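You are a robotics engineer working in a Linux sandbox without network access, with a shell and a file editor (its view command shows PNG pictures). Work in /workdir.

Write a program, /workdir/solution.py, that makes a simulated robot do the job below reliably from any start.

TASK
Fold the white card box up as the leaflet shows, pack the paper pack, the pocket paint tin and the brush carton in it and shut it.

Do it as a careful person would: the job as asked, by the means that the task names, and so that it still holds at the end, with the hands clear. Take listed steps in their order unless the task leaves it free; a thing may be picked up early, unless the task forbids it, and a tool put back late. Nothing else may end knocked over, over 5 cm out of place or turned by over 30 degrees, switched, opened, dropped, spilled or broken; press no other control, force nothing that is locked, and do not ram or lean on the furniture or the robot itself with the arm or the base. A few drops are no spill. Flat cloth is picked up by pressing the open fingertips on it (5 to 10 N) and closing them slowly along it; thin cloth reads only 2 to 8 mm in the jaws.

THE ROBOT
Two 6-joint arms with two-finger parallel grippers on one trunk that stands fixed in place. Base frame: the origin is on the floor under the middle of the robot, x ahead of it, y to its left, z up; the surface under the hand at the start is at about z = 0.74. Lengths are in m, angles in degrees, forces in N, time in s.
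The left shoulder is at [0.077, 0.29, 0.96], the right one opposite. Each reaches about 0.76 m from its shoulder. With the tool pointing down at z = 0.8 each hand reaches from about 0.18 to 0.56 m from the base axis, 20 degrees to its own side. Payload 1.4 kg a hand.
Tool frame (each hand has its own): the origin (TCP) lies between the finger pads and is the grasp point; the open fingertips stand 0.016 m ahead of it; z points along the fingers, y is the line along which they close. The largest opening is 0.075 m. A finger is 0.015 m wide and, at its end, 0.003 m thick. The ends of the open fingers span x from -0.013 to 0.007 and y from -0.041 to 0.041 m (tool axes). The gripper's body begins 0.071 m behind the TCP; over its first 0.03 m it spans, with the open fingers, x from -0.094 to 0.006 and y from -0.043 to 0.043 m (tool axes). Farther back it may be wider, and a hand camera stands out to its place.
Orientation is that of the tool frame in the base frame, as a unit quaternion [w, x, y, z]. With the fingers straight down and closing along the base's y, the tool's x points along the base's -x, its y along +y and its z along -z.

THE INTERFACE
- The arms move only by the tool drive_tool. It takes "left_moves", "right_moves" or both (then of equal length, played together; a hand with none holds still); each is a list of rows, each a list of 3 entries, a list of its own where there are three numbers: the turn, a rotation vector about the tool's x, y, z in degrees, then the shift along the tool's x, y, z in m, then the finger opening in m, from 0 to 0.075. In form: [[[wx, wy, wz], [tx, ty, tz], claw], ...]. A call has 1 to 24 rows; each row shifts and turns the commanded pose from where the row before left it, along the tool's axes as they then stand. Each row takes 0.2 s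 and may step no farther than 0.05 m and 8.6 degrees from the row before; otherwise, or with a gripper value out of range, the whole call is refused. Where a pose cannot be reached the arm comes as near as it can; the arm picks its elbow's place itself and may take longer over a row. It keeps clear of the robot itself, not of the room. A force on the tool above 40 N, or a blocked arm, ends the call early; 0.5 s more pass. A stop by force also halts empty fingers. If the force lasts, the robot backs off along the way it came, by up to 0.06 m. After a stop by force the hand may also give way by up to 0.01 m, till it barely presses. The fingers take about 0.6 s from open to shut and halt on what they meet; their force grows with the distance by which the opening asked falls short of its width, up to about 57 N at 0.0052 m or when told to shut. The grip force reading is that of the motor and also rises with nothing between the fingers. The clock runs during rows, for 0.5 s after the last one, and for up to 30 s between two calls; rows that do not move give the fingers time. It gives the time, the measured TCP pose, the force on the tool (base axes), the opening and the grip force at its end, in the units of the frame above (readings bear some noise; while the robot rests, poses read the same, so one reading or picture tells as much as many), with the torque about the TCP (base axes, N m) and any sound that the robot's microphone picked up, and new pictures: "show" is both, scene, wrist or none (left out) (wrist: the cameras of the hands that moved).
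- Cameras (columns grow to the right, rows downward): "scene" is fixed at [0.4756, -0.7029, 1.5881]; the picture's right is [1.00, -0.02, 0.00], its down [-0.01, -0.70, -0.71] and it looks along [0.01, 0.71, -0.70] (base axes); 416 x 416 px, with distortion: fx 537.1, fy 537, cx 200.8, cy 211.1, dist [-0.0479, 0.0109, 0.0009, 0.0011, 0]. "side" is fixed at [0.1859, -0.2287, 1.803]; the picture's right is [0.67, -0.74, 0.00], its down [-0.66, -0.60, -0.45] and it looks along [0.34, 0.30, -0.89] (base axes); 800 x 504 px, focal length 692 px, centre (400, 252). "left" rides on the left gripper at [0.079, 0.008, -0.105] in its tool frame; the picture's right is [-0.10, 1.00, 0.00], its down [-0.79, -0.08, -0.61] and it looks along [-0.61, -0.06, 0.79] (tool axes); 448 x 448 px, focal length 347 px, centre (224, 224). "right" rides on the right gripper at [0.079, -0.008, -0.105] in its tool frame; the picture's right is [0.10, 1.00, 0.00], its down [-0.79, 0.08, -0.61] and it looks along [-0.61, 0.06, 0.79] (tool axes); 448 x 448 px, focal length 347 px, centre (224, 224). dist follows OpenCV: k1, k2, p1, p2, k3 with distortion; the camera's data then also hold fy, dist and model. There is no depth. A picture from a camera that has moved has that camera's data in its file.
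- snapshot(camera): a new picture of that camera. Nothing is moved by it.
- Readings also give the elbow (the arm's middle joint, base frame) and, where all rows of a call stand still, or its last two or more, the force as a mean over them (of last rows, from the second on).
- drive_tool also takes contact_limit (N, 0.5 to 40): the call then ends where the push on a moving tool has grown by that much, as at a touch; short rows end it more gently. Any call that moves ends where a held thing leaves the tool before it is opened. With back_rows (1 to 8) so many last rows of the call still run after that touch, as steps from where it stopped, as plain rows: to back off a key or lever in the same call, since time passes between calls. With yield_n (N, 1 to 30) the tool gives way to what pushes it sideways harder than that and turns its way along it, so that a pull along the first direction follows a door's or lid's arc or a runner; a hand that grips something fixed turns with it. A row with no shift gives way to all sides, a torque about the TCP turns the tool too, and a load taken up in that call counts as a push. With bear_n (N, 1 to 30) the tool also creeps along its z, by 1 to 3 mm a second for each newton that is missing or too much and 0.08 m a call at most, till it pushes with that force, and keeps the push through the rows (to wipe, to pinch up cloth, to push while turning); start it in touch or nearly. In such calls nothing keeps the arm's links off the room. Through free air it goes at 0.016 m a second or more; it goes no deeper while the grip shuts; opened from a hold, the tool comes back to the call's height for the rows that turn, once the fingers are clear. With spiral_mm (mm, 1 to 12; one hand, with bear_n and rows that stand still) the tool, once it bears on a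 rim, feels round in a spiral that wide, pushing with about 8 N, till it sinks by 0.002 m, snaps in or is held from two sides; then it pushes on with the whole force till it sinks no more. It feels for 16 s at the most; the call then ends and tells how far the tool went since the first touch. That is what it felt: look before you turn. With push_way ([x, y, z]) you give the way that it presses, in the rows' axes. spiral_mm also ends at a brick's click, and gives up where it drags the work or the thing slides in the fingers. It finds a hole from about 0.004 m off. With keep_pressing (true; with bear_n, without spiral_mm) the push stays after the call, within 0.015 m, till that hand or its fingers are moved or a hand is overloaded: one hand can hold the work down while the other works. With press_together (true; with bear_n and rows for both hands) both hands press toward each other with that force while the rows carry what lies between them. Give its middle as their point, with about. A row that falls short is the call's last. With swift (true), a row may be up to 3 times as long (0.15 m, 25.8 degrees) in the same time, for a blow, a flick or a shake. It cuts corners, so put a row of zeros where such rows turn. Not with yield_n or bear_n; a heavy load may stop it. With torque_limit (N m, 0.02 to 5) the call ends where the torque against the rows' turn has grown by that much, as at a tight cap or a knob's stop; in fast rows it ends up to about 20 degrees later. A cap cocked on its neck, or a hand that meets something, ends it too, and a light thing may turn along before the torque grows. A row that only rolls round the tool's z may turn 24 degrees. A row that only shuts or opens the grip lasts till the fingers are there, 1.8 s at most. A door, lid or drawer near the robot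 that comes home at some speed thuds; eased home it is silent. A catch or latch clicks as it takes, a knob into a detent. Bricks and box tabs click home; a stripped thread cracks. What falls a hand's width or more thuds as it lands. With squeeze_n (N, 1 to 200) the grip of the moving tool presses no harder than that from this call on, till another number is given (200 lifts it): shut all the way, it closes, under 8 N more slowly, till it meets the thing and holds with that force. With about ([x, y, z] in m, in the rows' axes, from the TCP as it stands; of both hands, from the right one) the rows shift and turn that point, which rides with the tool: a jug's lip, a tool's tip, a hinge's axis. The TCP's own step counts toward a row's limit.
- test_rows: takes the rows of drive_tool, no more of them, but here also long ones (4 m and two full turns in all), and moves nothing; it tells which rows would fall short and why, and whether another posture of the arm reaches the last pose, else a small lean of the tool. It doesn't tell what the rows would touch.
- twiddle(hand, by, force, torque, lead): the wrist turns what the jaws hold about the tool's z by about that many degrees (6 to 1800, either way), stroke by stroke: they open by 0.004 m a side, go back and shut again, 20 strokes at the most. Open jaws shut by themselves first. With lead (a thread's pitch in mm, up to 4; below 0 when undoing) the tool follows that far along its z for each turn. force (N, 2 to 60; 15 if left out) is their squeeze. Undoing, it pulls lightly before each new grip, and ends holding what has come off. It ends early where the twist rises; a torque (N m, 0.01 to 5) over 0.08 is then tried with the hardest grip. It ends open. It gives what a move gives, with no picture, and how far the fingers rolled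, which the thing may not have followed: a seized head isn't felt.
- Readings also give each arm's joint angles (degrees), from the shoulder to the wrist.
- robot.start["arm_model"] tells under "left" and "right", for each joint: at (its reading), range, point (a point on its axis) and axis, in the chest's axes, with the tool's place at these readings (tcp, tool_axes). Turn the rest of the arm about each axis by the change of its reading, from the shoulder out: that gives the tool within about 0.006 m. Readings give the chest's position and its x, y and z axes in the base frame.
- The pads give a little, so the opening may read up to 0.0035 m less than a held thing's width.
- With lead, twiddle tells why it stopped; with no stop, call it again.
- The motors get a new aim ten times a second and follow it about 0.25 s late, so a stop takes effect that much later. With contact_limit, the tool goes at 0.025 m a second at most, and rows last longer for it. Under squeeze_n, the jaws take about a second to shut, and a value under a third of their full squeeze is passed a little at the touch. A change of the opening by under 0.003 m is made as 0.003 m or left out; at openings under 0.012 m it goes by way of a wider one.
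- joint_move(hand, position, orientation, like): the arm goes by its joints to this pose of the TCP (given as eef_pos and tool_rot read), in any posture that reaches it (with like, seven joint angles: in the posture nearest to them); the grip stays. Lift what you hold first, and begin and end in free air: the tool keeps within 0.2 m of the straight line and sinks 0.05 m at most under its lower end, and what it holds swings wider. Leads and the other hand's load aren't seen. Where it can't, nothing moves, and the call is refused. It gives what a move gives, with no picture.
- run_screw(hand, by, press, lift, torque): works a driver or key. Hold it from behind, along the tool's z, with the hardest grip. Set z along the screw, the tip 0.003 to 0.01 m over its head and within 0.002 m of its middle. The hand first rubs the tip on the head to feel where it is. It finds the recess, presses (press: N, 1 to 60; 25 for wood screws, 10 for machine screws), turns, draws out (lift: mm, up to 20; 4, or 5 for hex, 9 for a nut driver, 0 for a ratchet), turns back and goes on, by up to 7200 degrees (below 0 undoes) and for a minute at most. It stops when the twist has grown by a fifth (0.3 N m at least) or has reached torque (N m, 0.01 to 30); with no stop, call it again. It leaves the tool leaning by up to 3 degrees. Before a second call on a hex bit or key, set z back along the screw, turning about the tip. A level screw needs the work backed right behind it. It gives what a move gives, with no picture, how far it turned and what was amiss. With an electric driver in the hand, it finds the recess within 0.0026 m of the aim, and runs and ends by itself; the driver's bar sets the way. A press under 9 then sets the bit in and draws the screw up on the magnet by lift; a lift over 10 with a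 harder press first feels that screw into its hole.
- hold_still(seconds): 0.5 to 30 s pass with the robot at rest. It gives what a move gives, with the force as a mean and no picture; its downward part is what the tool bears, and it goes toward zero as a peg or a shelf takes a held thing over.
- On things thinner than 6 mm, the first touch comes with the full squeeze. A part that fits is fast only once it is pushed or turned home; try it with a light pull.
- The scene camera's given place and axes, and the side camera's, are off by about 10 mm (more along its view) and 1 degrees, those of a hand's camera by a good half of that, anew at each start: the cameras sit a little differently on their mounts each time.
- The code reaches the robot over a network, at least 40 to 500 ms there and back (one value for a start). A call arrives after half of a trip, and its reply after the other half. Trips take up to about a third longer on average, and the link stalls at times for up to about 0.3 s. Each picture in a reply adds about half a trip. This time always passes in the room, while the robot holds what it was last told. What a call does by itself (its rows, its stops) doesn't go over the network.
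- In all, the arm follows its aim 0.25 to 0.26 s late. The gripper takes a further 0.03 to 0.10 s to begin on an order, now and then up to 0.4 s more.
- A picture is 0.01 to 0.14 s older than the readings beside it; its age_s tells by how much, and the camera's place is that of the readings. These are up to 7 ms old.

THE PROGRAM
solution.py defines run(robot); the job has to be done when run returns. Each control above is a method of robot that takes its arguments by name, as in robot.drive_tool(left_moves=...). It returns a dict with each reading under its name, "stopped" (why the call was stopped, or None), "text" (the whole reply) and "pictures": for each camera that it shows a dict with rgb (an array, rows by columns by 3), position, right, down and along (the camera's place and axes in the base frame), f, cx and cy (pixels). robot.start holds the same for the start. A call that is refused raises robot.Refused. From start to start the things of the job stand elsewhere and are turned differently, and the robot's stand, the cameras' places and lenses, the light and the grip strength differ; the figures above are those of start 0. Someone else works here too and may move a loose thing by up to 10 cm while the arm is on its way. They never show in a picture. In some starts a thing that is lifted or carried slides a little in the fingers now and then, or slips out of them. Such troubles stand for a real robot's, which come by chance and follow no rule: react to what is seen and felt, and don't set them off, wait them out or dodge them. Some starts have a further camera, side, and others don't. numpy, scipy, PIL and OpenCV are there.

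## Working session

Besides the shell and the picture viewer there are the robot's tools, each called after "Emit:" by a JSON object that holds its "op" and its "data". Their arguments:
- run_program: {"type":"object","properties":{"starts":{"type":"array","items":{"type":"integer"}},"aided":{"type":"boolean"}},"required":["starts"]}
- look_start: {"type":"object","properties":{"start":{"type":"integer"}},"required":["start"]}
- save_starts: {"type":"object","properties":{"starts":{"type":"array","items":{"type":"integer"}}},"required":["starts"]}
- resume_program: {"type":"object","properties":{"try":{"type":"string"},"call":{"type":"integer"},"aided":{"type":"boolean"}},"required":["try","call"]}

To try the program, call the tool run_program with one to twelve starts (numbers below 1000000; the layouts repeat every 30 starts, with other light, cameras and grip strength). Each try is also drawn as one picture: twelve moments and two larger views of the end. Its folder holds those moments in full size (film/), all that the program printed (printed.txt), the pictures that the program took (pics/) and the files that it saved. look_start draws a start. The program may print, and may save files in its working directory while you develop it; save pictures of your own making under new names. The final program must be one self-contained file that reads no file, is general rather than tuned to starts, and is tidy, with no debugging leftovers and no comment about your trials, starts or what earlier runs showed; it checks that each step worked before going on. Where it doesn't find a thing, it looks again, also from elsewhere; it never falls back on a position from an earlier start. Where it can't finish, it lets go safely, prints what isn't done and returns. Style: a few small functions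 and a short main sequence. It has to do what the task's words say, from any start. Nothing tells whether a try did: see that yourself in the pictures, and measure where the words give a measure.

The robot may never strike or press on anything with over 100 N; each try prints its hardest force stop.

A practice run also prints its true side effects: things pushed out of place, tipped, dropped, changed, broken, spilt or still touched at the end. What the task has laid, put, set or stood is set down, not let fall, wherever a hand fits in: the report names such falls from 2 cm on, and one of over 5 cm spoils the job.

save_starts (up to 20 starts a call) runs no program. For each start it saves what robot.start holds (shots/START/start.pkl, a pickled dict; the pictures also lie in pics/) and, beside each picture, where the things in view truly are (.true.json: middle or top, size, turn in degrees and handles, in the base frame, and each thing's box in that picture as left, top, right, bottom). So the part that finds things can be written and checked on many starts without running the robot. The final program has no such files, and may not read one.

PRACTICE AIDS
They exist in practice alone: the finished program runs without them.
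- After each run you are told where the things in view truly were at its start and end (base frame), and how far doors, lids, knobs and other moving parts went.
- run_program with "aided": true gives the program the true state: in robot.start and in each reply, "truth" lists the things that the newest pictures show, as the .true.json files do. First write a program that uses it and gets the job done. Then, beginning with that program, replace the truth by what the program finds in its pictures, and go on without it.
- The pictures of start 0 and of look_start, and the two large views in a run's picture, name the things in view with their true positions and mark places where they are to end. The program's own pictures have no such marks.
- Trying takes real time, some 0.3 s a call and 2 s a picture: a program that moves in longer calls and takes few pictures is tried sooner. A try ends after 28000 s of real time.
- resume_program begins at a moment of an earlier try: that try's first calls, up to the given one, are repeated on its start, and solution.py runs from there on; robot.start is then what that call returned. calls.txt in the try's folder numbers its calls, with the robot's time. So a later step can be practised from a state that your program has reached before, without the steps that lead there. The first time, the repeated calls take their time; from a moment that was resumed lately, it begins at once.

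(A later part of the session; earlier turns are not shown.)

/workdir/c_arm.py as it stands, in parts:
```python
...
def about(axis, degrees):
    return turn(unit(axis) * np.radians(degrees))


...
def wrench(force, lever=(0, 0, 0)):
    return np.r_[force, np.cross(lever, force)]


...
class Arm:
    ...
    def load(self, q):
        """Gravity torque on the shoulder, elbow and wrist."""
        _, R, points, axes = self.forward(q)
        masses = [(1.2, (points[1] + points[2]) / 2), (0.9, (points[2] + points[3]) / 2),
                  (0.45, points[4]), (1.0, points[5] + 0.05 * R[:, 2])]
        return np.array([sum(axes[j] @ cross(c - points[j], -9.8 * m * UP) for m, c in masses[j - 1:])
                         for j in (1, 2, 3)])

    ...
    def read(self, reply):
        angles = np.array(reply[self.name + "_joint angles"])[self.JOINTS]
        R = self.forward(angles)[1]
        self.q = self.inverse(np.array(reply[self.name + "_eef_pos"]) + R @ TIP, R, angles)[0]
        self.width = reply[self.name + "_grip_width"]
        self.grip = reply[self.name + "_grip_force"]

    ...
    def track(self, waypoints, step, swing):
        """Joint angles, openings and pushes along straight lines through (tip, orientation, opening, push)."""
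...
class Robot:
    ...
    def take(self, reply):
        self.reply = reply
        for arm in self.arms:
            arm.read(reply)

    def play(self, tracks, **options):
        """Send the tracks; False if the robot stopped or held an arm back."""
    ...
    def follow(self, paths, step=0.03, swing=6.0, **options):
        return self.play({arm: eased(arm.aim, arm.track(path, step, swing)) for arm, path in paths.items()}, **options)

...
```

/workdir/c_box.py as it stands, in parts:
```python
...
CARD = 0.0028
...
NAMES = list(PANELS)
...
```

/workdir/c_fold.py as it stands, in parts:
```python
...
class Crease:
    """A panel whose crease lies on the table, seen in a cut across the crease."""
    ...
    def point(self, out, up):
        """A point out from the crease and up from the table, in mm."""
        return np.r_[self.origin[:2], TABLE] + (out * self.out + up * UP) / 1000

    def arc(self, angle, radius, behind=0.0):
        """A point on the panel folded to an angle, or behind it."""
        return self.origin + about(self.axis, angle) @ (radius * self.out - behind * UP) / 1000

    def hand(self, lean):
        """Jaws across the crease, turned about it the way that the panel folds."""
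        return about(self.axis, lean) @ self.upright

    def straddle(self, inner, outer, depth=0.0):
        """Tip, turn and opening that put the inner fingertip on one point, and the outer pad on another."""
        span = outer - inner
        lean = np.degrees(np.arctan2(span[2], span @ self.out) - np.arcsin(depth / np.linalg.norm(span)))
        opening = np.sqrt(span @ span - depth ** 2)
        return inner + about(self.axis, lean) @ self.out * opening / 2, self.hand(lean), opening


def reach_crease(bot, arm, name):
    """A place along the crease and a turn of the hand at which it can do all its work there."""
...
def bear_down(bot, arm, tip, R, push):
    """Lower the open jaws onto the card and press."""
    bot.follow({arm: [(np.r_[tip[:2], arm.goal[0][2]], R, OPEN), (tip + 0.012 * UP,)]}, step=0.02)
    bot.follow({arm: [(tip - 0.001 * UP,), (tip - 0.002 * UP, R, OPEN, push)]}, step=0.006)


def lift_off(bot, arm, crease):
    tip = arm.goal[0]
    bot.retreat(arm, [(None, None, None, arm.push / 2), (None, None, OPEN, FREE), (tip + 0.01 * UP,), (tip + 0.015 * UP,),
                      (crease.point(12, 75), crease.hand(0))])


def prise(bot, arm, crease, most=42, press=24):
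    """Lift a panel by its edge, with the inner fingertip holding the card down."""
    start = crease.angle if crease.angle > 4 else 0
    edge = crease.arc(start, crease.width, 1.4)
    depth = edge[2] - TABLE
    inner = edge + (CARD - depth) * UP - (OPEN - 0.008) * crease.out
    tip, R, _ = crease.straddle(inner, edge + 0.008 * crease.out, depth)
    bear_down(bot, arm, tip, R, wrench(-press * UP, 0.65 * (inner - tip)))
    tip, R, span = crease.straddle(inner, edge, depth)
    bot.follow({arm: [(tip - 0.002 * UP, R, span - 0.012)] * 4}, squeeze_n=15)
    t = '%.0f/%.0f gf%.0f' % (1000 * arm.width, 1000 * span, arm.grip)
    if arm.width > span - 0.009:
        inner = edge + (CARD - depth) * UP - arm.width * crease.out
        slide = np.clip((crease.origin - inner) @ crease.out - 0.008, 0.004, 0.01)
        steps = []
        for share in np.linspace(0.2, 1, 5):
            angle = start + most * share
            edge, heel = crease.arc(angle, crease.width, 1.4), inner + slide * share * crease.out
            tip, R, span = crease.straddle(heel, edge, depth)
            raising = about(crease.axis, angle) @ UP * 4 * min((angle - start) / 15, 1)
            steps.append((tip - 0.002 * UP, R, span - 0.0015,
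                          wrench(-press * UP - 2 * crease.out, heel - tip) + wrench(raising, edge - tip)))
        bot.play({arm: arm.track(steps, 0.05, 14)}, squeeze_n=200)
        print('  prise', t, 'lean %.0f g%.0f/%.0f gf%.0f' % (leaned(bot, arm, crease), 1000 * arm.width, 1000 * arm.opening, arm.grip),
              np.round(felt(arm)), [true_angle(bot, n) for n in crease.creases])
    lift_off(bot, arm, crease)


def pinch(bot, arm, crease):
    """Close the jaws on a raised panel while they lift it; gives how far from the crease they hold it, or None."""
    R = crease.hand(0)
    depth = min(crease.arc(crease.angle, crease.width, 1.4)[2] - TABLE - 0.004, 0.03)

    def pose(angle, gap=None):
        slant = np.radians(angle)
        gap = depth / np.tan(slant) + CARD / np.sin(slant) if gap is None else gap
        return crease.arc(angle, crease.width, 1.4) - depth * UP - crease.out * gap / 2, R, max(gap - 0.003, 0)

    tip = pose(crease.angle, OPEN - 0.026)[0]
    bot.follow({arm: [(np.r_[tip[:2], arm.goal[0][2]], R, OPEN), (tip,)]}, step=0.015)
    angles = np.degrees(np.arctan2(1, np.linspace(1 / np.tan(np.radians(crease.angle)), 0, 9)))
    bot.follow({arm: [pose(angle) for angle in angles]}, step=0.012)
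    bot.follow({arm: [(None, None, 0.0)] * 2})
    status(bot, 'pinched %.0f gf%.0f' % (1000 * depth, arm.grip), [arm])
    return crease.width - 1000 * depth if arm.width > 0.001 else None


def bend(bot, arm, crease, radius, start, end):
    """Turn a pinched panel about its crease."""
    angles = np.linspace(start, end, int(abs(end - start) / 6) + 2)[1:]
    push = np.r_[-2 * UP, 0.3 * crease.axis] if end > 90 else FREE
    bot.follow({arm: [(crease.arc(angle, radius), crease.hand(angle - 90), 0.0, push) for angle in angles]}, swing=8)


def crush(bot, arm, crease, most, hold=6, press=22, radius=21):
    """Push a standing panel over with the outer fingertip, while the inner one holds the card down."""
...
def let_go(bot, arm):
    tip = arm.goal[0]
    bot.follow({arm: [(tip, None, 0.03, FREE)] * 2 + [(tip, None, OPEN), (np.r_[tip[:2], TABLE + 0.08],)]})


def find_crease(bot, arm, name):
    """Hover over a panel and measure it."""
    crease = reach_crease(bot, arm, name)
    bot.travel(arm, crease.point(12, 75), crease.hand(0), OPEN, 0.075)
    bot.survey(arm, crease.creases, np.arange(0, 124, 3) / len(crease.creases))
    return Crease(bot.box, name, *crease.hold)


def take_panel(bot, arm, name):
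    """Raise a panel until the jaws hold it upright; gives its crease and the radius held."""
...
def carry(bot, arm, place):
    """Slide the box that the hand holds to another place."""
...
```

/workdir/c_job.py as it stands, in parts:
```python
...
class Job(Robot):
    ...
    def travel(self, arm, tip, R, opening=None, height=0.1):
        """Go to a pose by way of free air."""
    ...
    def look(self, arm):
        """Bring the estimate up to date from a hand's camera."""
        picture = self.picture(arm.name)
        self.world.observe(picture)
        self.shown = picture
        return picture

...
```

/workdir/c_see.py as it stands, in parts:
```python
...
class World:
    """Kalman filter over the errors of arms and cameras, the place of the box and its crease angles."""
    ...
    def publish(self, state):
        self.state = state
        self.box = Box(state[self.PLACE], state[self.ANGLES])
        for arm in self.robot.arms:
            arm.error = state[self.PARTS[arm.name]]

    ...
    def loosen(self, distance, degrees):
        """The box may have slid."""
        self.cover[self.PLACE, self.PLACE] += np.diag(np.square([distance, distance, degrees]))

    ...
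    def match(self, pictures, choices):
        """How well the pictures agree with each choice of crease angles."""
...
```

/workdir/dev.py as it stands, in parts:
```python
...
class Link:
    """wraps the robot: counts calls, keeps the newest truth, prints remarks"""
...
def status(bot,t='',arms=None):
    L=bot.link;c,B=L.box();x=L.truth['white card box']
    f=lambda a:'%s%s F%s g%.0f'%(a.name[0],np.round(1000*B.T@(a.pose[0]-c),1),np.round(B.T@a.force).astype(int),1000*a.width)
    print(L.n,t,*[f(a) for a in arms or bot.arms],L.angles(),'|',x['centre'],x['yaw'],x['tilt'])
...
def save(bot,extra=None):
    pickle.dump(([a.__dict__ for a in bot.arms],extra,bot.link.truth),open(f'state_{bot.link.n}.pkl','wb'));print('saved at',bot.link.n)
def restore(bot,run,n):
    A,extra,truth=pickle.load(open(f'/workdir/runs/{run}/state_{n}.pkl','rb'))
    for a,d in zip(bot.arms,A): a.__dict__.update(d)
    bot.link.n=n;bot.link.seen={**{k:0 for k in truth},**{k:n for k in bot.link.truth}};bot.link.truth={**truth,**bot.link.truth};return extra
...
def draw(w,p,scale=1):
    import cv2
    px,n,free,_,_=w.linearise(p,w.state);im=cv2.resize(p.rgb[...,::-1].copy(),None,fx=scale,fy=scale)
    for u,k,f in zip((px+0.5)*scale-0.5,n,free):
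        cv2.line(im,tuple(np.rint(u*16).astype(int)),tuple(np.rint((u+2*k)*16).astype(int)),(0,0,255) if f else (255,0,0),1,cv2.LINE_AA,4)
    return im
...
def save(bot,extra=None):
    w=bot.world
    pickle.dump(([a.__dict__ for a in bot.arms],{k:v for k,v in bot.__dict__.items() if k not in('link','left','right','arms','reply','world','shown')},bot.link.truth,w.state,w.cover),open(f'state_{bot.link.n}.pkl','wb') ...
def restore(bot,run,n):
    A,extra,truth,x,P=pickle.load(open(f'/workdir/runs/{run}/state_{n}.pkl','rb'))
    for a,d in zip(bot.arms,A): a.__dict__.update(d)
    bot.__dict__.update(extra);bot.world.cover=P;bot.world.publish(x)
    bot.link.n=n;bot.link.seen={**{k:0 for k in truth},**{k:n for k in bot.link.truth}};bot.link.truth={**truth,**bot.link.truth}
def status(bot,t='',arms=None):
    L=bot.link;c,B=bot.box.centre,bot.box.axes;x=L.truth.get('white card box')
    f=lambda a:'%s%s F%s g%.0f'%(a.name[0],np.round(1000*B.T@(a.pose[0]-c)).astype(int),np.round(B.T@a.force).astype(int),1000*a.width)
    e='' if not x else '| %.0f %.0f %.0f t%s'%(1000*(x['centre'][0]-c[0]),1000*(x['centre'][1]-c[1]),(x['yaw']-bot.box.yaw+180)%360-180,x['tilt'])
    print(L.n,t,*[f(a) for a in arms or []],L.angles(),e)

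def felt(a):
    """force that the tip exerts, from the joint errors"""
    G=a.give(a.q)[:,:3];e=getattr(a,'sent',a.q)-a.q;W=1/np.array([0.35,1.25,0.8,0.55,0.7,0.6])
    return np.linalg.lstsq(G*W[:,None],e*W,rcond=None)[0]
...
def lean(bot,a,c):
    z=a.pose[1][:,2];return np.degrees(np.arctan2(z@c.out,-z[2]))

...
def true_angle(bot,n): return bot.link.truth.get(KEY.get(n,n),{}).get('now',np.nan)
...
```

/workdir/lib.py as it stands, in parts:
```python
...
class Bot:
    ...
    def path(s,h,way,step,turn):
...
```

```bash
cd /workdir; cat > solution.py <<'E'
import sys; sys.path.insert(0,'/workdir')
from c_fold import *
from dev import *
def trial(bot,arm,name,squeeze,press=24,most=42,lateral=0,over=0.012,rows=1):
    crease=find_crease(bot,arm,name);start=0
    edge = crease.arc(start, crease.width, 1.4)
    inner = edge + CARD * UP - (OPEN - 0.007) * crease.out
    tip, R, _ = crease.straddle(inner, edge + 0.007 * crease.out)
    bear_down(bot, arm, tip, R, wrench(-press * UP, 0.65 * (inner - tip)))
    tip, R, span = crease.straddle(inner, edge)
    bot.follow({arm: [(tip - 0.002 * UP, R, span - 0.012)] * 4}, squeeze_n=squeeze)
    out=[]
    def note():
        p,S=arm.pose;h=S[:,1]*np.sign(S[:,1]@crease.out)*arm.width/2
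        out.append('[%.0f l%.0f g%.1f f%.0f in%.0f,%.0f out%.1f P%.0f]'%(sum(true_angle(bot,n) for n in crease.creases),lean(bot,arm,crease),1000*arm.width,arm.grip,
          1000*(p-h-crease.origin)@crease.out,1000*(p-h)[2]-740,1000*(p+h)[2]-740,-felt(arm)[2]))
    note()
    inner = edge + CARD * UP - arm.width * crease.out
    for angle in (4,9,16,24,33,42):
        edge=crease.arc(angle, crease.width, 1.4)
        tip, R, span = crease.straddle(inner, edge)
        raising = about(crease.axis, angle) @ UP * 4 * min(angle / 15, 1)
        bot.follow({arm:[(tip - 0.002 * UP, R, span - over, wrench(-press * UP - lateral * crease.out, inner - tip) + wrench(raising, edge - tip))]},swing=14)
        note()
        if arm.grip<1 and angle>5: break
    print(name,squeeze,*out)
    lift_off(bot,arm,crease)
def run(robot):
    bot=Job(Link(robot));L,R=bot.arms;w=bot.world
    restore(bot,'016_start18',18)
    trial(bot,L,'left side',20)
    trial(bot,L,'left wing',8)
    trial(bot,L,'flap',13)
    trial(bot,L,'right wing',20)
    trial(bot,L,'inner',13)
E
```

```text
(no output)
```

Emit:
{"op": "resume_program", "data": {"try": "016_start18", "call": 18, "aided": true}}

```text
start 18: the program ran to its end; ended at 138 s after 60 calls; force stops 0; side effects: none; picture: runs/035_start18/film.png
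truly, at the start (base frame, m): white card box middle [0.425, 0.082, 0.741], turned 0.0 degrees; paper pack middle [0.293, -0.107, 0.748], turned 147.0 degrees; white card box inside top [0.425, 0.083, 0.743], turned 0.0 degrees; pocket paint tin middle [0.311, -0.221, 0.749], turned -162.0 degrees; brush carton middle [0.585, -0.137, 0.748], turned -134.0 degrees; white card box left side middle [0.313, 0.081, 0.741], turned to 0.0 degrees (shut 90.0, open 0.0); white card box left back ear middle [0.313, 0.182, 0.741], turned to 0.0 degrees (shut 90.0, open 0.0); white card box left front ear middle [0.313, -0.021, 0.741], turned to -0.0 degrees (shut 90.0, open 0.0); white card box back wall middle [0.424, 0.183, 0.741], turned to -0.0 degrees (shut 90.0, open 0.0); white card box front wall middle [0.425, -0.02, 0.741], turned to -0.0 degrees (shut 90.0, open 0.0); white card box wall top middle [0.425, -0.049, 0.741], turned to -0.0 degrees (shut 90.0, open 0.0); white card box left lid wing middle [0.323, 0.283, 0.741], turned to 0.0 degrees (shut 90.0, open 0.0); white card box inner wall middle [0.425, -0.077, 0.741], turned to -0.0 degrees (shut 90.0, open 0.0); white card box lid middle [0.424, 0.28, 0.741], turned to 0.0 degrees (shut 90.0, open 0.0); white card box right side middle [0.536, 0.082, 0.741], turned to 0.0 degrees (shut 90.0, open 0.0); white card box right back ear middle [0.536, 0.183, 0.741], turned to 0.0 degrees (shut 90.0, open 0.0)
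truly, at the end (base frame, m): white card box middle [0.424, 0.08, 0.742], turned 1.0 degrees; paper pack middle [0.293, -0.107, 0.748], turned 147.0 degrees; white card box inside top [0.424, 0.082, 0.743], turned 1.0 degrees; pocket paint tin middle [0.311, -0.221, 0.749], turned -162.0 degrees; brush carton middle [0.585, -0.137, 0.748], turned -134.0 degrees; white card box inner wall middle [0.426, -0.078, 0.742], turned to -0.1 degrees (shut 90.0, open 0.0); white card box wall top middle [0.425, -0.05, 0.742], turned to 1.6 degrees (shut 90.0, open 0.0); white card box front wall middle [0.425, -0.022, 0.742], turned to -0.0 degrees (shut 90.0, open 0.0); white card box left front ear middle [0.314, -0.024, 0.745], turned to 0.0 degrees (shut 90.0, open 0.0); white card box right front ear middle [0.536, -0.021, 0.742], turned to 0.1 degrees (shut 90.0, open 0.0); white card box left side middle [0.312, 0.079, 0.745], turned to 7.8 degrees (shut 90.0, open 0.0); white card box right side middle [0.535, 0.081, 0.742], turned to 0.0 degrees (shut 90.0, open 0.0); white card box back wall middle [0.422, 0.182, 0.742], turned to 0.0 degrees (shut 90.0, open 0.0); white card box left back ear middle [0.311, 0.18, 0.745], turned to 0.0 degrees (shut 90.0, open 0.0); white card box right back ear middle [0.534, 0.183, 0.742], turned to 0.0 degrees (shut 90.0, open 0.0); white card box lid middle [0.421, 0.278, 0.741], turned to 0.0 degrees (shut 90.0, open 0.0)
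truly, parts that move: white card box left side turns from 90 (shut) to 0 (open) degrees: 0 at the start, 0 to 23.2 on the way, 7.8 at the end; white card box left back ear turns from 90 (shut) to 0 (open) degrees: 0 at the start, 0 to 0 on the way, 0 at the end; white card box left front ear turns from 90 (shut) to 0 (open) degrees: -0 at the start, -0 to -0 on the way, 0 at the end; white card box back wall turns from 90 (shut) to 0 (open) degrees: -0 at the start, -0.1 to -0 on the way, 0 at the end; white card box front wall turns from 90 (shut) to 0 (open) degrees: -0 at the start, -0 to -0 on the way, -0 at the end; white card box wall top turns from 90 (shut) to 0 (open) degrees: -0 at the start, -0 to 12.3 on the way, 1.6 at the end; white card box left lid wing turns from 90 (shut) to 0 (open) degrees: 0 at the start, 0 to 7.6 on the way, 0.1 at the end; white card box inner wall turns from 90 (shut) to 0 (open) degrees: -0 at the start, -0.1 to 11.9 on the way, -0.1 at the end
21 see L 0/0 at 415 82 0 
left side 20 [0 l-1 g65.5 f16 in-13,0 out-1.4 P31] [3 l1 g65.1 f16 in-12,-0 out1.1 P30] [9 l5 g64.8 f16 in-13,0 out5.8 P27] [16 l10 g64.4 f16 in-14,0 out11.5 P23] [23 l16 g60.2 f9 in-11,1 out17.6 P21] [8 l24 g50.8 f0 in-6,0 out21.0 P19]
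34 see LW 0/0 at 412 82 1 
left wing 8 [0 l-0 g63.7 f7 in-18,-1 out-1.7 P25] [3 l2 g63.7 f7 in-18,-1 out0.9 P23] [8 l4 g63.7 f6 in-19,-0 out4.5 P21] [0 l8 g52.8 f0 in-19,0 out7.8 P20]
44 see flap 3/0 at 410 84 1 
flap 13 [0 l-2 g66.1 f12 in-24,0 out-2.1 P23] [3 l-0 g66.1 f12 in-24,1 out0.4 P19] [8 l3 g65.8 f10 in-24,1 out4.3 P16] [15 l7 g65.5 f8 in-25,1 out9.2 P13] [24 l12 g64.4 f11 in-25,1 out15.4 P13] [32 l18 g62.3 f8 in-25,1 out20.0 P14] [41 l24 g57.0 f7 in-23,1 out24.6 P15]
57 see RW 3/0 at 410 79 1 
right wing 20 [1 l-2 g69.3 f16 in-28,-1 out-3.7 P22] [6 l1 g69.3 f16 in-28,-1 out0.1 P18] [10 l3 g68.9 f16 in-28,-0 out3.7 P18] [17 l7 g68.3 f16 in-29,-0 out8.3 P16] [24 l12 g63.0 f7 in-28,-1 out12.1 P14] [6 l16 g54.2 f0 in-28,-2 out13.4 P13]
69 see top 1/0 inner 1/0 at 409 78 1 
inner 13 [1 l-2 g68.6 f15 in-18,-0 out-1.9 P21] [4 l1 g68.6 f15 in-17,1 out2.0 P21] [9 l5 g68.3 f13 in-18,1 out6.6 P19] [16 l9 g67.9 f10 in-19,1 out12.2 P17] [24 l15 g65.8 f8 in-20,1 out18.1 P15] [2 l23 g53.2 f0 in-12,1 out21.1 P13]
```

```bash
cd /workdir; python3 - <<'E'
s=open('solution.py').read()
s=s.replace("lateral * crease.out","lateral * min(angle/9,1) * crease.out").replace("(4,9,16,24,33,42)","(9,18,26,34,42,50)")
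s=s.replace("""'[%.0f l%.0f g%.1f f%.0f in%.0f,%.0f out%.1f P%.0f]'""","""'[%.0f l%.0f g%.0f f%.0f in%.0f P%.0f X%.0f]'""").replace(",1000*(p-h)[2]-740,1000*(p+h)[2]-740,-felt(arm)[2]",",-felt(arm)[2],-felt(arm)@crease.out")
s=s[:s.index("    trial(bot,L,'left side'")]+"""    trial(bot,L,'left side',18,26,lateral=6)
    trial(bot,L,'left wing',18,26,lateral=6)
    trial(bot,L,'flap',18,26,lateral=6)
    trial(bot,L,'right wing',18,26,lateral=6)
    trial(bot,L,'inner',18,26,lateral=6)
"""
open('solution.py','w').write(s)
E
```

```text
(no output)
```

Emit:
{"op": "resume_program", "data": {"try": "016_start18", "call": 18, "aided": true}}

```text
start 18: the program ran to its end; ended at 143 s after 59 calls; force stops 0; side effects: none; picture: runs/036_start18/film.png
truly, at the start (base frame, m): white card box middle [0.425, 0.082, 0.741], turned 0.0 degrees; paper pack middle [0.293, -0.107, 0.748], turned 147.0 degrees; white card box inside top [0.425, 0.083, 0.743], turned 0.0 degrees; pocket paint tin middle [0.311, -0.221, 0.749], turned -162.0 degrees; brush carton middle [0.585, -0.137, 0.748], turned -134.0 degrees; white card box left side middle [0.313, 0.081, 0.741], turned to 0.0 degrees (shut 90.0, open 0.0); white card box left back ear middle [0.313, 0.182, 0.741], turned to 0.0 degrees (shut 90.0, open 0.0); white card box left front ear middle [0.313, -0.021, 0.741], turned to -0.0 degrees (shut 90.0, open 0.0); white card box back wall middle [0.424, 0.183, 0.741], turned to -0.0 degrees (shut 90.0, open 0.0); white card box front wall middle [0.425, -0.02, 0.741], turned to -0.0 degrees (shut 90.0, open 0.0); white card box wall top middle [0.425, -0.049, 0.741], turned to -0.0 degrees (shut 90.0, open 0.0); white card box left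 lid wing middle [0.323, 0.283, 0.741], turned to 0.0 degrees (shut 90.0, open 0.0); white card box inner wall middle [0.425, -0.077, 0.741], turned to -0.0 degrees (shut 90.0, open 0.0); white card box lid middle [0.424, 0.28, 0.741], turned to 0.0 degrees (shut 90.0, open 0.0); white card box right side middle [0.536, 0.082, 0.741], turned to 0.0 degrees (shut 90.0, open 0.0); white card box right back ear middle [0.536, 0.183, 0.741], turned to 0.0 degrees (shut 90.0, open 0.0)
truly, at the end (base frame, m): white card box middle [0.42, 0.094, 0.742], turned 1.0 degrees; paper pack middle [0.293, -0.107, 0.748], turned 147.0 degrees; white card box inside top [0.42, 0.096, 0.743], turned 1.0 degrees; pocket paint tin middle [0.311, -0.221, 0.749], turned -162.0 degrees; brush carton middle [0.585, -0.137, 0.748], turned -134.0 degrees; white card box inner wall middle [0.424, -0.064, 0.744], turned to 6.4 degrees (shut 90.0, open 0.0); white card box wall top middle [0.423, -0.036, 0.742], turned to 0.2 degrees (shut 90.0, open 0.0); white card box front wall middle [0.423, -0.008, 0.742], turned to -0.0 degrees (shut 90.0, open 0.0); white card box left front ear middle [0.312, -0.011, 0.748], turned to 0.0 degrees (shut 90.0, open 0.0); white card box right front ear middle [0.534, -0.005, 0.742], turned to 0.2 degrees (shut 90.0, open 0.0); white card box left side middle [0.309, 0.091, 0.748], turned to 15.4 degrees (shut 90.0, open 0.0); white card box right side middle [0.532, 0.097, 0.742], turned to 0.0 degrees (shut 90.0, open 0.0); white card box back wall middle [0.418, 0.196, 0.741], turned to 0.0 degrees (shut 90.0, open 0.0); white card box left back ear middle [0.307, 0.193, 0.748], turned to 0.0 degrees (shut 90.0, open 0.0); white card box right back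 ear middle [0.529, 0.198, 0.742], turned to 0.0 degrees (shut 90.0, open 0.0); white card box lid middle [0.415, 0.292, 0.741], turned to 0.0 degrees (shut 90.0, open 0.0)
truly, parts that move: white card box left side turns from 90 (shut) to 0 (open) degrees: 0 at the start, 0 to 35.3 on the way, 15.4 at the end; white card box left back ear turns from 90 (shut) to 0 (open) degrees: 0 at the start, 0 to 0 on the way, 0 at the end; white card box left front ear turns from 90 (shut) to 0 (open) degrees: -0 at the start, -0 to -0 on the way, 0 at the end; white card box back wall turns from 90 (shut) to 0 (open) degrees: -0 at the start, -0.1 to 0.1 on the way, 0 at the end; white card box front wall turns from 90 (shut) to 0 (open) degrees: -0 at the start, -0.1 to 0.1 on the way, -0 at the end; white card box wall top turns from 90 (shut) to 0 (open) degrees: -0 at the start, -0 to 14.4 on the way, 0.2 at the end; white card box left lid wing turns from 90 (shut) to 0 (open) degrees: 0 at the start, 0 to 17.5 on the way, 2.2 at the end; white card box inner wall turns from 90 (shut) to 0 (open) degrees: -0 at the start, -0 to 24.7 on the way, 6.4 at the end
21 see L 0/0 at 415 82 0 
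left side 18 [0 l-1 g66 f16 in-11 P32 X-1] [9 l5 g65 f16 in-16 P28 X2] [18 l11 g64 f15 in-17 P25 X3] [26 l17 g63 f15 in-18 P23 X4] [32 l24 g56 f10 in-12 P22 X5] [35 l30 g50 f4 in-9 P20 X6] [15 l37 g46 f0 in-8 P21 X7]
35 see LW -0/0 at 416 82 1 
left wing 18 [0 l0 g64 f16 in-14 P23 X-2] [8 l3 g63 f17 in-22 P24 X3] [18 l9 g63 f14 in-24 P22 X4] [2 l13 g51 f0 in-25 P22 X4]
45 see flap 1/0 at 415 83 1 
flap 18 [0 l-2 g67 f16 in-24 P24 X-2] [8 l2 g66 f16 in-28 P19 X2] [17 l8 g66 f15 in-29 P15 X4] [25 l13 g61 f10 in-27 P14 X5] [31 l18 g57 f11 in-24 P16 X6] [37 l23 g53 f10 in-22 P16 X8] [42 l28 g50 f7 in-21 P15 X9]
58 see RW 3/0 at 416 80 1 
right wing 18 [1 l-2 g70 f16 in-30 P23 X-2] [9 l2 g69 f16 in-35 P19 X3] [0 l5 g57 f0 in-41 P18 X3]
67 see top 1/0 inner 1/0 at 409 79 1 
inner 18 [1 l-1 g68 f16 in-17 P25 X-2] [8 l3 g68 f14 in-22 P22 X3] [17 l10 g61 f11 in-19 P16 X5] [21 l15 g56 f11 in-21 P16 X5] [26 l20 g54 f7 in-25 P15 X6] [32 l25 g53 f8 in-27 P14 X8] [39 l31 g52 f5 in-29 P14 X9]
```

```bash
cd /workdir; python3 - <<'E'
s=open('c_fold.py').read()
a=s.index("def prise(");b=s.index("def pinch(")
s=s[:a]+'''def prise(bot, arm, crease, most=44, press=25, squeeze=18, shove=5):
    """Lift a panel by its edge, with the inner fingertip holding the card down."""
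    start = crease.angle if crease.angle > 4 else 0
    edge = crease.arc(start, crease.width, 1.4)
    depth = edge[2] - TABLE
    inner = edge + (CARD - depth) * UP - (OPEN - 0.007) * crease.out
    tip, R, _ = crease.straddle(inner, edge + 0.007 * crease.out, depth)
    bear_down(bot, arm, tip, R, wrench(-press * UP, 0.65 * (inner - tip)))
    tip, R, span = crease.straddle(inner, edge, depth)
    bot.follow({arm: [(tip - 0.002 * UP, R, span - 0.012)] * 3}, squeeze_n=squeeze)
    t = '%.0f/%.0f gf%.0f' % (1000 * arm.width, 1000 * span, arm.grip)
    if arm.width > span - 0.009:
        inner = edge + (CARD - depth) * UP - arm.width * crease.out
        steps = []
        for share in np.linspace(0.2, 1, 5):
            angle = start + most * share
            edge = crease.arc(angle, crease.width, 1.4)
            tip, R, span = crease.straddle(inner, edge, depth)
            raising = about(crease.axis, angle) @ UP * 4 * min((angle - start) / 15, 1)
            steps.append((tip - 0.002 * UP, R, span - 0.012,
                          wrench(-press * UP - shove * share ** 0.5 * crease.out, inner - tip) + wrench(raising, edge - tip)))
        bot.play({arm: arm.track(steps, 0.05, 16)})
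        print('  prise', t, 'lean %.0f g%.0f/%.0f gf%.0f' % (leaned(bot, arm, crease), 1000 * arm.width, 1000 * arm.opening, arm.grip),
              [true_angle(bot, n) for n in crease.creases])
    lift_off(bot, arm, crease)


'''+s[b:]
open('c_fold.py','w').write(s)
E
cat > solution.py <<'E'
import sys; sys.path.insert(0,'/workdir')
from c_fold import *
from dev import *
def run(robot):
    bot=Job(Link(robot));L,R=bot.arms;w=bot.world
    restore(bot,'016_start18',18)
    take_panel(bot,L,'left side');carry(bot,L,np.array([390,200,0.]));let_go(bot,L)
    for n in ('right side','right wing','flap','left wing','inner'):
        for k in range(2): prise(bot,L,find_crease(bot,L,n),58 if n=='inner' else 44)
    c,r=take_panel(bot,L,'right side')
    bend(bot,L,c,r,90,120)
    for k in range(2): bot.link.hold_still(seconds=30)
    status(bot,'held',[L])
    bend(bot,L,c,r,120,90);let_go(bot,L)
    c=find_crease(bot,L,'right side')
    bot.link.hold_still(seconds=30)
    c=find_crease(bot,L,'right side')
    crush(bot,L,c,150)
    find_crease(bot,L,'right side')
    save(bot)
E
```

```text
(no output)
```

Emit:
{"op": "resume_program", "data": {"try": "016_start18", "call": 18, "aided": true}}

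```text
start 18: the program crashed; ended at 266 s after 145 calls; force stops 2, the hardest at 44 N; side effects: none; picture: runs/037_start18/film.png
truly, at the start (base frame, m): white card box middle [0.425, 0.082, 0.741], turned 0.0 degrees; paper pack middle [0.293, -0.107, 0.748], turned 147.0 degrees; white card box inside top [0.425, 0.083, 0.743], turned 0.0 degrees; pocket paint tin middle [0.311, -0.221, 0.749], turned -162.0 degrees; brush carton middle [0.585, -0.137, 0.748], turned -134.0 degrees; white card box left side middle [0.313, 0.081, 0.741], turned to 0.0 degrees (shut 90.0, open 0.0); white card box left back ear middle [0.313, 0.182, 0.741], turned to 0.0 degrees (shut 90.0, open 0.0); white card box left front ear middle [0.313, -0.021, 0.741], turned to -0.0 degrees (shut 90.0, open 0.0); white card box back wall middle [0.424, 0.183, 0.741], turned to -0.0 degrees (shut 90.0, open 0.0); white card box front wall middle [0.425, -0.02, 0.741], turned to -0.0 degrees (shut 90.0, open 0.0); white card box wall top middle [0.425, -0.049, 0.741], turned to -0.0 degrees (shut 90.0, open 0.0); white card box left lid wing middle [0.323, 0.283, 0.741], turned to 0.0 degrees (shut 90.0, open 0.0); white card box inner wall middle [0.425, -0.077, 0.741], turned to -0.0 degrees (shut 90.0, open 0.0); white card box lid middle [0.424, 0.28, 0.741], turned to 0.0 degrees (shut 90.0, open 0.0); white card box right side middle [0.536, 0.082, 0.741], turned to 0.0 degrees (shut 90.0, open 0.0); white card box right back ear middle [0.536, 0.183, 0.741], turned to 0.0 degrees (shut 90.0, open 0.0)
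truly, at the end (base frame, m): white card box middle [0.37, 0.197, 0.742], turned -3.0 degrees; paper pack middle [0.293, -0.107, 0.748], turned 147.0 degrees; white card box inside top [0.37, 0.199, 0.743], turned -3.0 degrees; pocket paint tin middle [0.311, -0.221, 0.749], turned -162.0 degrees; brush carton middle [0.585, -0.137, 0.748], turned -134.0 degrees; white card box right side middle [0.481, 0.191, 0.744], turned to 5.5 degrees (shut 90.0, open 0.0); white card box right back ear middle [0.487, 0.292, 0.744], turned to 0.1 degrees (shut 90.0, open 0.0); white card box right front ear middle [0.475, 0.088, 0.744], turned to 0.1 degrees (shut 90.0, open 0.0); white card box back wall middle [0.376, 0.299, 0.742], turned to 0.0 degrees (shut 90.0, open 0.0); white card box front wall middle [0.364, 0.095, 0.742], turned to 0.3 degrees (shut 90.0, open 0.0); white card box right lid wing middle [0.482, 0.392, 0.742], turned to 1.6 degrees (shut 90.0, open 0.0); white card box wall top middle [0.362, 0.067, 0.742], turned to 3.2 degrees (shut 90.0, open 0.0); white card box inner wall middle [0.361, 0.047, 0.76], turned to 42.6 degrees (shut 90.0, open 0.0); white card box lid middle [0.381, 0.395, 0.742], turned to -0.0 degrees (shut 90.0, open 0.0); white card box left side middle [0.265, 0.203, 0.759], turned to 42.6 degrees (shut 90.0, open 0.0); white card box left back ear middle [0.271, 0.304, 0.758], turned to 0.0 degrees (shut 90.0, open 0.0)
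truly, parts that move: white card box left side turns from 90 (shut) to 0 (open) degrees: 0 at the start, 0 to 79.4 on the way, 42.6 at the end; white card box left back ear turns from 90 (shut) to 0 (open) degrees: 0 at the start, 0 to 0 on the way, 0 at the end; white card box left front ear turns from 90 (shut) to 0 (open) degrees: -0 at the start, -0 to -0 on the way, -0 at the end; white card box back wall turns from 90 (shut) to 0 (open) degrees: -0 at the start, -0.1 to 0.2 on the way, 0 at the end; white card box front wall turns from 90 (shut) to 0 (open) degrees: -0 at the start, -0.1 to 0.3 on the way, 0.3 at the end; white card box wall top turns from 90 (shut) to 0 (open) degrees: -0 at the start, -0 to 12 on the way, 3.2 at the end; white card box left lid wing turns from 90 (shut) to 0 (open) degrees: 0 at the start, 0 to 61.7 on the way, 27.4 at the end; white card box inner wall turns from 90 (shut) to 0 (open) degrees: -0 at the start, -0 to 88.2 on the way, 42.6 at the end
21 see L 0/0 at 415 82 0 
  prise 65/68 gf16 lean 29 g57/50 gf8 [39.8]
  STOP 26 stopped in row 1 (left hand): the force on the tool passed its limit at 40 N (the readings are from after the stop); the commanded pose is now the measured one
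30 see L 14/15 at 422 82 1 
  prise 68/68 gf15 lean 26 g60/50 gf9 [56.8]
38 see L 25/24 at 432 82 1 
41 pinched 17 gf8 l(-80,30,34)F(-1,1,-2)g5 L=79 R=1 | 23 -2 -0 t1
46 see R 1/1 at 415 200 0 
  prise 67/68 gf16 lean 26 g51/51 gf0 [0.2]
54 see R -0/0 at 409 201 0 
  prise 66/68 gf16 lean 25 g49/50 gf0 [0.2]
62 see RW 0/0 at 401 202 -0 
  prise 64/68 gf11 lean 20 g48/48 gf0 [0.1]
70 see RW 0/0 at 397 201 0 
  prise 67/68 gf15 lean 19 g49/50 gf0 [1.6]
78 see flap 1/0 at 389 200 0 
  prise 66/68 gf9 lean 23 g60/49 gf10 [41.8]
86 see flap 18/16 at 389 190 0 
  prise 65/68 gf10 lean 21 g57/44 gf9 [57.5]
94 see LW 0/0 at 389 176 0 
  prise 66/68 gf14 lean 25 g56/50 gf9 [41.6]
102 see LW 6/18 at 389 175 -0 
  prise 66/68 gf15 lean 22 g56/45 gf9 [61.7]
110 see top 2/0 inner 2/0 at 392 173 -2 
  prise 69/68 gf16 lean 40 g56/49 gf9 [8.7, 49.3]
  STOP 115 stopped in row 2 (left hand): the held thing left the tool; the commanded pose is now the measured one
119 see top 8/1 inner 8/21 at 392 194 -2 [0.  0.8 0.9 0.8]
  prise 69/67 gf15 lean 35 g42/42 gf0 [12.0, 88.2]
127 see R -0/0 at 393 198 -2 
  prise 72/68 gf16 lean 20 g55/56 gf0 [0.4]
135 see R -0/0 at 383 199 -2 
  STOP 137 stopped in row 5 (left hand): the force on the tool passed its limit at 44 N (the readings are from after the stop); the commanded pose is now the measured one
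142 see R 0/1 at 375 199 -2 
  prise 69/68 gf16 lean 22 g54/54 gf0 [3.4]
150 see R 2/3 at 370 199 -2 
  prise 68/68 gf15 lean 22 g52/52 gf0 [4.6]
158 see R 3/5 at 360 199 -3 
  prise 68/68 gf15 lean 22 g52/52 gf0 [5.5]
Traceback (most recent call last):
  File "solution.py", line 10, in run
    c,r=take_panel(bot,L,'right side')
        ~~~~~~~~~~^^^^^^^^^^^^^^^^^^^^
  File "/workdir/c_fold.py", line 170, in take_panel
    raise Failed(f"the {name} does not come up")
c_arm.Failed: the right side does not come up
```

```bash
cd /workdir; cat > solution.py <<'E'
import sys; sys.path.insert(0,'/workdir')
from c_fold import *
from dev import *
import dev
def trial(bot,arm,name,squeeze,tilt=0,blade=1,press=24,most=17,lateral=0,share=0.65):
    crease=Crease(bot.box,name,30,blade,tilt)
    bot.travel(arm, crease.point(12, 60), crease.hand(0), OPEN, 0.06)
    bot.world.loosen(4,1);bot.look(arm);crease=Crease(bot.box,name,30,blade,tilt)
    edge = crease.arc(0, crease.width, 1.4)
    inner = edge + CARD * UP - (OPEN - 0.007) * crease.out
    tip, R, _ = crease.straddle(inner, edge + 0.007 * crease.out)
    bear_down(bot, arm, tip, R, wrench(-press * UP, share * (inner - tip)))
    tip, R, span = crease.straddle(inner, edge)
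    bot.follow({arm: [(tip - 0.002 * UP, R, span - 0.012)] * 3}, squeeze_n=squeeze)
    out=[]
    def note():
        p,S=arm.pose;h=S[:,1]*np.sign(S[:,1]@crease.out)*arm.width/2
        t=true_angle(bot,name);out.append('[%.0f f%.0f d%.1f]'%(t,arm.grip,2000*h[2]+2.8-49.7*np.sin(np.radians(t))))
    note()
    inner = edge + CARD * UP - arm.width * crease.out;steps=[]
    for angle in (most/2,most):
        edge=crease.arc(angle, crease.width, 1.4)
        tip, R, span = crease.straddle(inner, edge)
        raising = about(crease.axis, angle) @ UP * 4 * min(angle / 15, 1)
        steps.append((tip - 0.002 * UP, R, span - 0.012, wrench(-press * UP - lateral * crease.out, inner - tip) + wrench(raising, edge - tip)))
    bot.play({arm: arm.track(steps, 0.05, 16)});note()
    for k in range(3):
        if arm.grip>1: bot.take(bot.link.hold_still(seconds=0.8));note()
    print(name[0],squeeze,tilt,blade,share,*out)
    lift_off(bot,arm,crease)
def run(robot):
    bot=Job(Link(robot));L,R=bot.arms;w=bot.world
    restore(bot,'016_start18',18)
    print(reach_crease(bot,L,'left side').hold,reach_crease(bot,L,'right wing').hold)
    c=reach_crease(bot,L,'left side');b=c.hold[1]
    for sq in(9,12,15,18,22): trial(bot,L,'left side',sq,0,b)
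    for tilt in(-12,12,24): trial(bot,L,'left side',14,tilt,b)
    trial(bot,L,'left side',14,0,b,share=0.3)
    c=reach_crease(bot,L,'right side');print(c.hold);b=c.hold[1];t=c.hold[2]
    for sq in(9,12,15,18): trial(bot,L,'right side',sq,t,b)
    trial(bot,L,'right side',14,t,b,share=0.3)
E
```

```text
(no output)
```

Emit:
{"op": "resume_program", "data": {"try": "016_start18", "call": 18, "aided": true}}

```text
start 18: the program ran to its end; ended at 241 s after 137 calls; force stops 2, the hardest at 40 N; side effects: none; picture: runs/038_start18/film.png
truly, at the start (base frame, m): white card box middle [0.425, 0.082, 0.741], turned 0.0 degrees; paper pack middle [0.293, -0.107, 0.748], turned 147.0 degrees; white card box inside top [0.425, 0.083, 0.743], turned 0.0 degrees; pocket paint tin middle [0.311, -0.221, 0.749], turned -162.0 degrees; brush carton middle [0.585, -0.137, 0.748], turned -134.0 degrees; white card box left side middle [0.313, 0.081, 0.741], turned to 0.0 degrees (shut 90.0, open 0.0); white card box left back ear middle [0.313, 0.182, 0.741], turned to 0.0 degrees (shut 90.0, open 0.0); white card box left front ear middle [0.313, -0.021, 0.741], turned to -0.0 degrees (shut 90.0, open 0.0); white card box back wall middle [0.424, 0.183, 0.741], turned to -0.0 degrees (shut 90.0, open 0.0); white card box front wall middle [0.425, -0.02, 0.741], turned to -0.0 degrees (shut 90.0, open 0.0); white card box wall top middle [0.425, -0.049, 0.741], turned to -0.0 degrees (shut 90.0, open 0.0); white card box left lid wing middle [0.323, 0.283, 0.741], turned to 0.0 degrees (shut 90.0, open 0.0); white card box inner wall middle [0.425, -0.077, 0.741], turned to -0.0 degrees (shut 90.0, open 0.0); white card box lid middle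 [0.424, 0.28, 0.741], turned to 0.0 degrees (shut 90.0, open 0.0); white card box right side middle [0.536, 0.082, 0.741], turned to 0.0 degrees (shut 90.0, open 0.0); white card box right back ear middle [0.536, 0.183, 0.741], turned to 0.0 degrees (shut 90.0, open 0.0)
truly, at the end (base frame, m): white card box middle [0.426, 0.084, 0.742], turned 3.0 degrees; paper pack middle [0.293, -0.107, 0.748], turned 147.0 degrees; white card box inside top [0.426, 0.086, 0.743], turned 3.0 degrees; pocket paint tin middle [0.311, -0.221, 0.749], turned -162.0 degrees; brush carton middle [0.585, -0.137, 0.748], turned -134.0 degrees; white card box right side middle [0.538, 0.091, 0.743], turned to 4.0 degrees (shut 90.0, open 0.0); white card box right back ear middle [0.532, 0.192, 0.743], turned to 0.1 degrees (shut 90.0, open 0.0); white card box right front ear middle [0.543, -0.012, 0.743], turned to 0.0 degrees (shut 90.0, open 0.0); white card box back wall middle [0.421, 0.186, 0.742], turned to -0.0 degrees (shut 90.0, open 0.0); white card box front wall middle [0.432, -0.017, 0.742], turned to 0.0 degrees (shut 90.0, open 0.0); white card box right lid wing middle [0.516, 0.291, 0.742], turned to 0.0 degrees (shut 90.0, open 0.0); white card box wall top middle [0.434, -0.046, 0.742], turned to -0.0 degrees (shut 90.0, open 0.0); leaflet middle [0.755, 0.184, 0.873], turned -103.0 degrees; white card box lid middle [0.415, 0.282, 0.742], turned to -0.0 degrees (shut 90.0, open 0.0); white card box inner wall middle [0.435, -0.074, 0.742], turned to -0.0 degrees (shut 90.0, open 0.0); white card box left side middle [0.316, 0.078, 0.747], turned to 13.1 degrees (shut 90.0, open 0.0)
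truly, parts that move: white card box left side turns from 90 (shut) to 0 (open) degrees: 0 at the start, 0 to 29.1 on the way, 13.1 at the end; white card box left back ear turns from 90 (shut) to 0 (open) degrees: 0 at the start, 0 to 0 on the way, -0 at the end; white card box left front ear turns from 90 (shut) to 0 (open) degrees: -0 at the start, -0 to -0 on the way, -0 at the end; white card box back wall turns from 90 (shut) to 0 (open) degrees: -0 at the start, -0 to 0.1 on the way, -0 at the end; white card box front wall turns from 90 (shut) to 0 (open) degrees: -0 at the start, -0 to 0.1 on the way, 0 at the end; white card box wall top turns from 90 (shut) to 0 (open) degrees: -0 at the start, -0 to -0 on the way, -0 at the end; white card box left lid wing turns from 90 (shut) to 0 (open) degrees: 0 at the start, 0 to 0 on the way, 0 at the end; white card box inner wall turns from 90 (shut) to 0 (open) degrees: -0 at the start, -0 to -0 on the way, -0 at the end
(30, -1, 0) (15, 1, 0)
l 9 0 -1 0.65 [0 f10 d1.4] [16 f6 d0.6] [17 f6 d0.6] [17 f6 d0.6] [3 f0 d10.5]
l 12 0 -1 0.65 [3 f16 d-0.9] [17 f12 d-0.3] [18 f11 d-0.3] [18 f11 d-0.3] [18 f11 d-0.3]
l 15 0 -1 0.65 [5 f10 d-2.5] [17 f13 d-0.0] [17 f12 d-0.0] [17 f12 d-0.0] [17 f12 d0.1]
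l 18 0 -1 0.65 [5 f15 d-2.7] [23 f9 d-5.0] [23 f9 d-5.1] [23 f8 d-5.1] [23 f9 d-5.1]
l 22 0 -1 0.65 [8 f19 d-5.4] [16 f7 d-0.0] [16 f6 d-0.0] [16 f6 d-0.0] [16 f6 d-0.0]
l 14 -12 -1 0.65 [9 f11 d-6.5] [26 f10 d-6.9] [26 f10 d-6.9] [26 f10 d-6.9] [26 f10 d-6.9]
l 14 12 -1 0.65 [12 f14 d-7.5] [28 f7 d-8.6] [28 f9 d-8.5] [28 f10 d-8.5] [28 f9 d-8.5]
  STOP 88 stopped in row 2 (left hand): the force on the tool passed its limit at 40 N (the readings are from after the stop); the commanded pose is now the measured one
l 14 24 -1 0.65 [12 f9 d-7.5] [29 f11 d-9.2] [29 f11 d-9.1] [29 f11 d-9.1] [29 f12 d-9.1]
l 14 0 -1 0.3 [12 f12 d-9.5] [29 f11 d-9.9] [29 f12 d-9.9] [29 f11 d-10.0] [29 f12 d-10.0]
(30, -1, 0)
r 9 0 -1 0.65 [1 f11 d0.3] [17 f8 d-0.5] [17 f7 d-0.4] [17 f8 d-0.4] [17 f7 d-0.4]
  STOP 124 stopped in row 5 (left hand): the force on the tool passed its limit at 40 N (the readings are from after the stop); the commanded pose is now the measured one
r 12 0 -1 0.65 [4 f0 d-2.6] [14 f3 d-1.7] [15 f4 d-1.6] [15 f3 d-1.5] [15 f4 d-1.6]
r 15 0 -1 0.65 [4 f15 d-3.2] [17 f8 d-1.3] [4 f0 d8.0]
r 18 0 -1 0.65 [4 f14 d-3.4] [4 f0 d8.2]
r 14 0 -1 0.3 [5 f15 d-3.8] [16 f8 d-1.7] [16 f8 d-1.4] [16 f9 d-1.4] [16 f8 d-1.4]
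```

```bash
cd /workdir; cat > t_scan.py <<'E'
import pickle,sys,numpy as np,types
from c_see import *
from dev import draw
np.set_printoptions(precision=0,suppress=True,linewidth=220)
ims=[]
for f in sys.argv[1:]:
    P,x,C,names,tr=pickle.load(open(f,'rb'))
    w=World(types.SimpleNamespace(arms=[]));w.cover=C;w.publish(x)
    A=np.arange(0,36,3)
    print(names,[tr[NAMES.index(n)] for n in names])
    for p in P:
        s=w.match([p],[dict.fromkeys(names,a/len(names)) for a in A]);print('  ',p.name,s-s.max())
    ims.append(draw(w,P[0]))
cv2.imwrite('v/a.png',np.hstack(ims))
E
python3 t_scan.py runs/037_start18/see_102.pkl runs/034_start18/see_037.pkl runs/034_start18/see_077.pkl
```

```text
('left wing',) [17.9]
   left [ -3.  -1.  -0.   0.  -1.  -3.  -8. -10. -24. -28. -29. -33.]
   side [-0. -0. -0. -0. -0. -0. -0.  0. -0. -1. -1. -2.]
('left side',) [15.1]
   left [-11.  -9.  -6.  -1.   0.  -1.  -1.  -3.  -5.  -9. -31. -51.]
   side [-12. -12. -11. -11. -12. -12. -14. -14. -15. -15. -14.   0.]
('right wing',) [0.1]
   left [ -0.   0.  -0.  -0.  -1.  -3. -11. -18. -20. -21. -22. -26.]
   side [-1. -0. -0.  0. -2. -0. -2. -2. -2. -2. -4. -4.]
```

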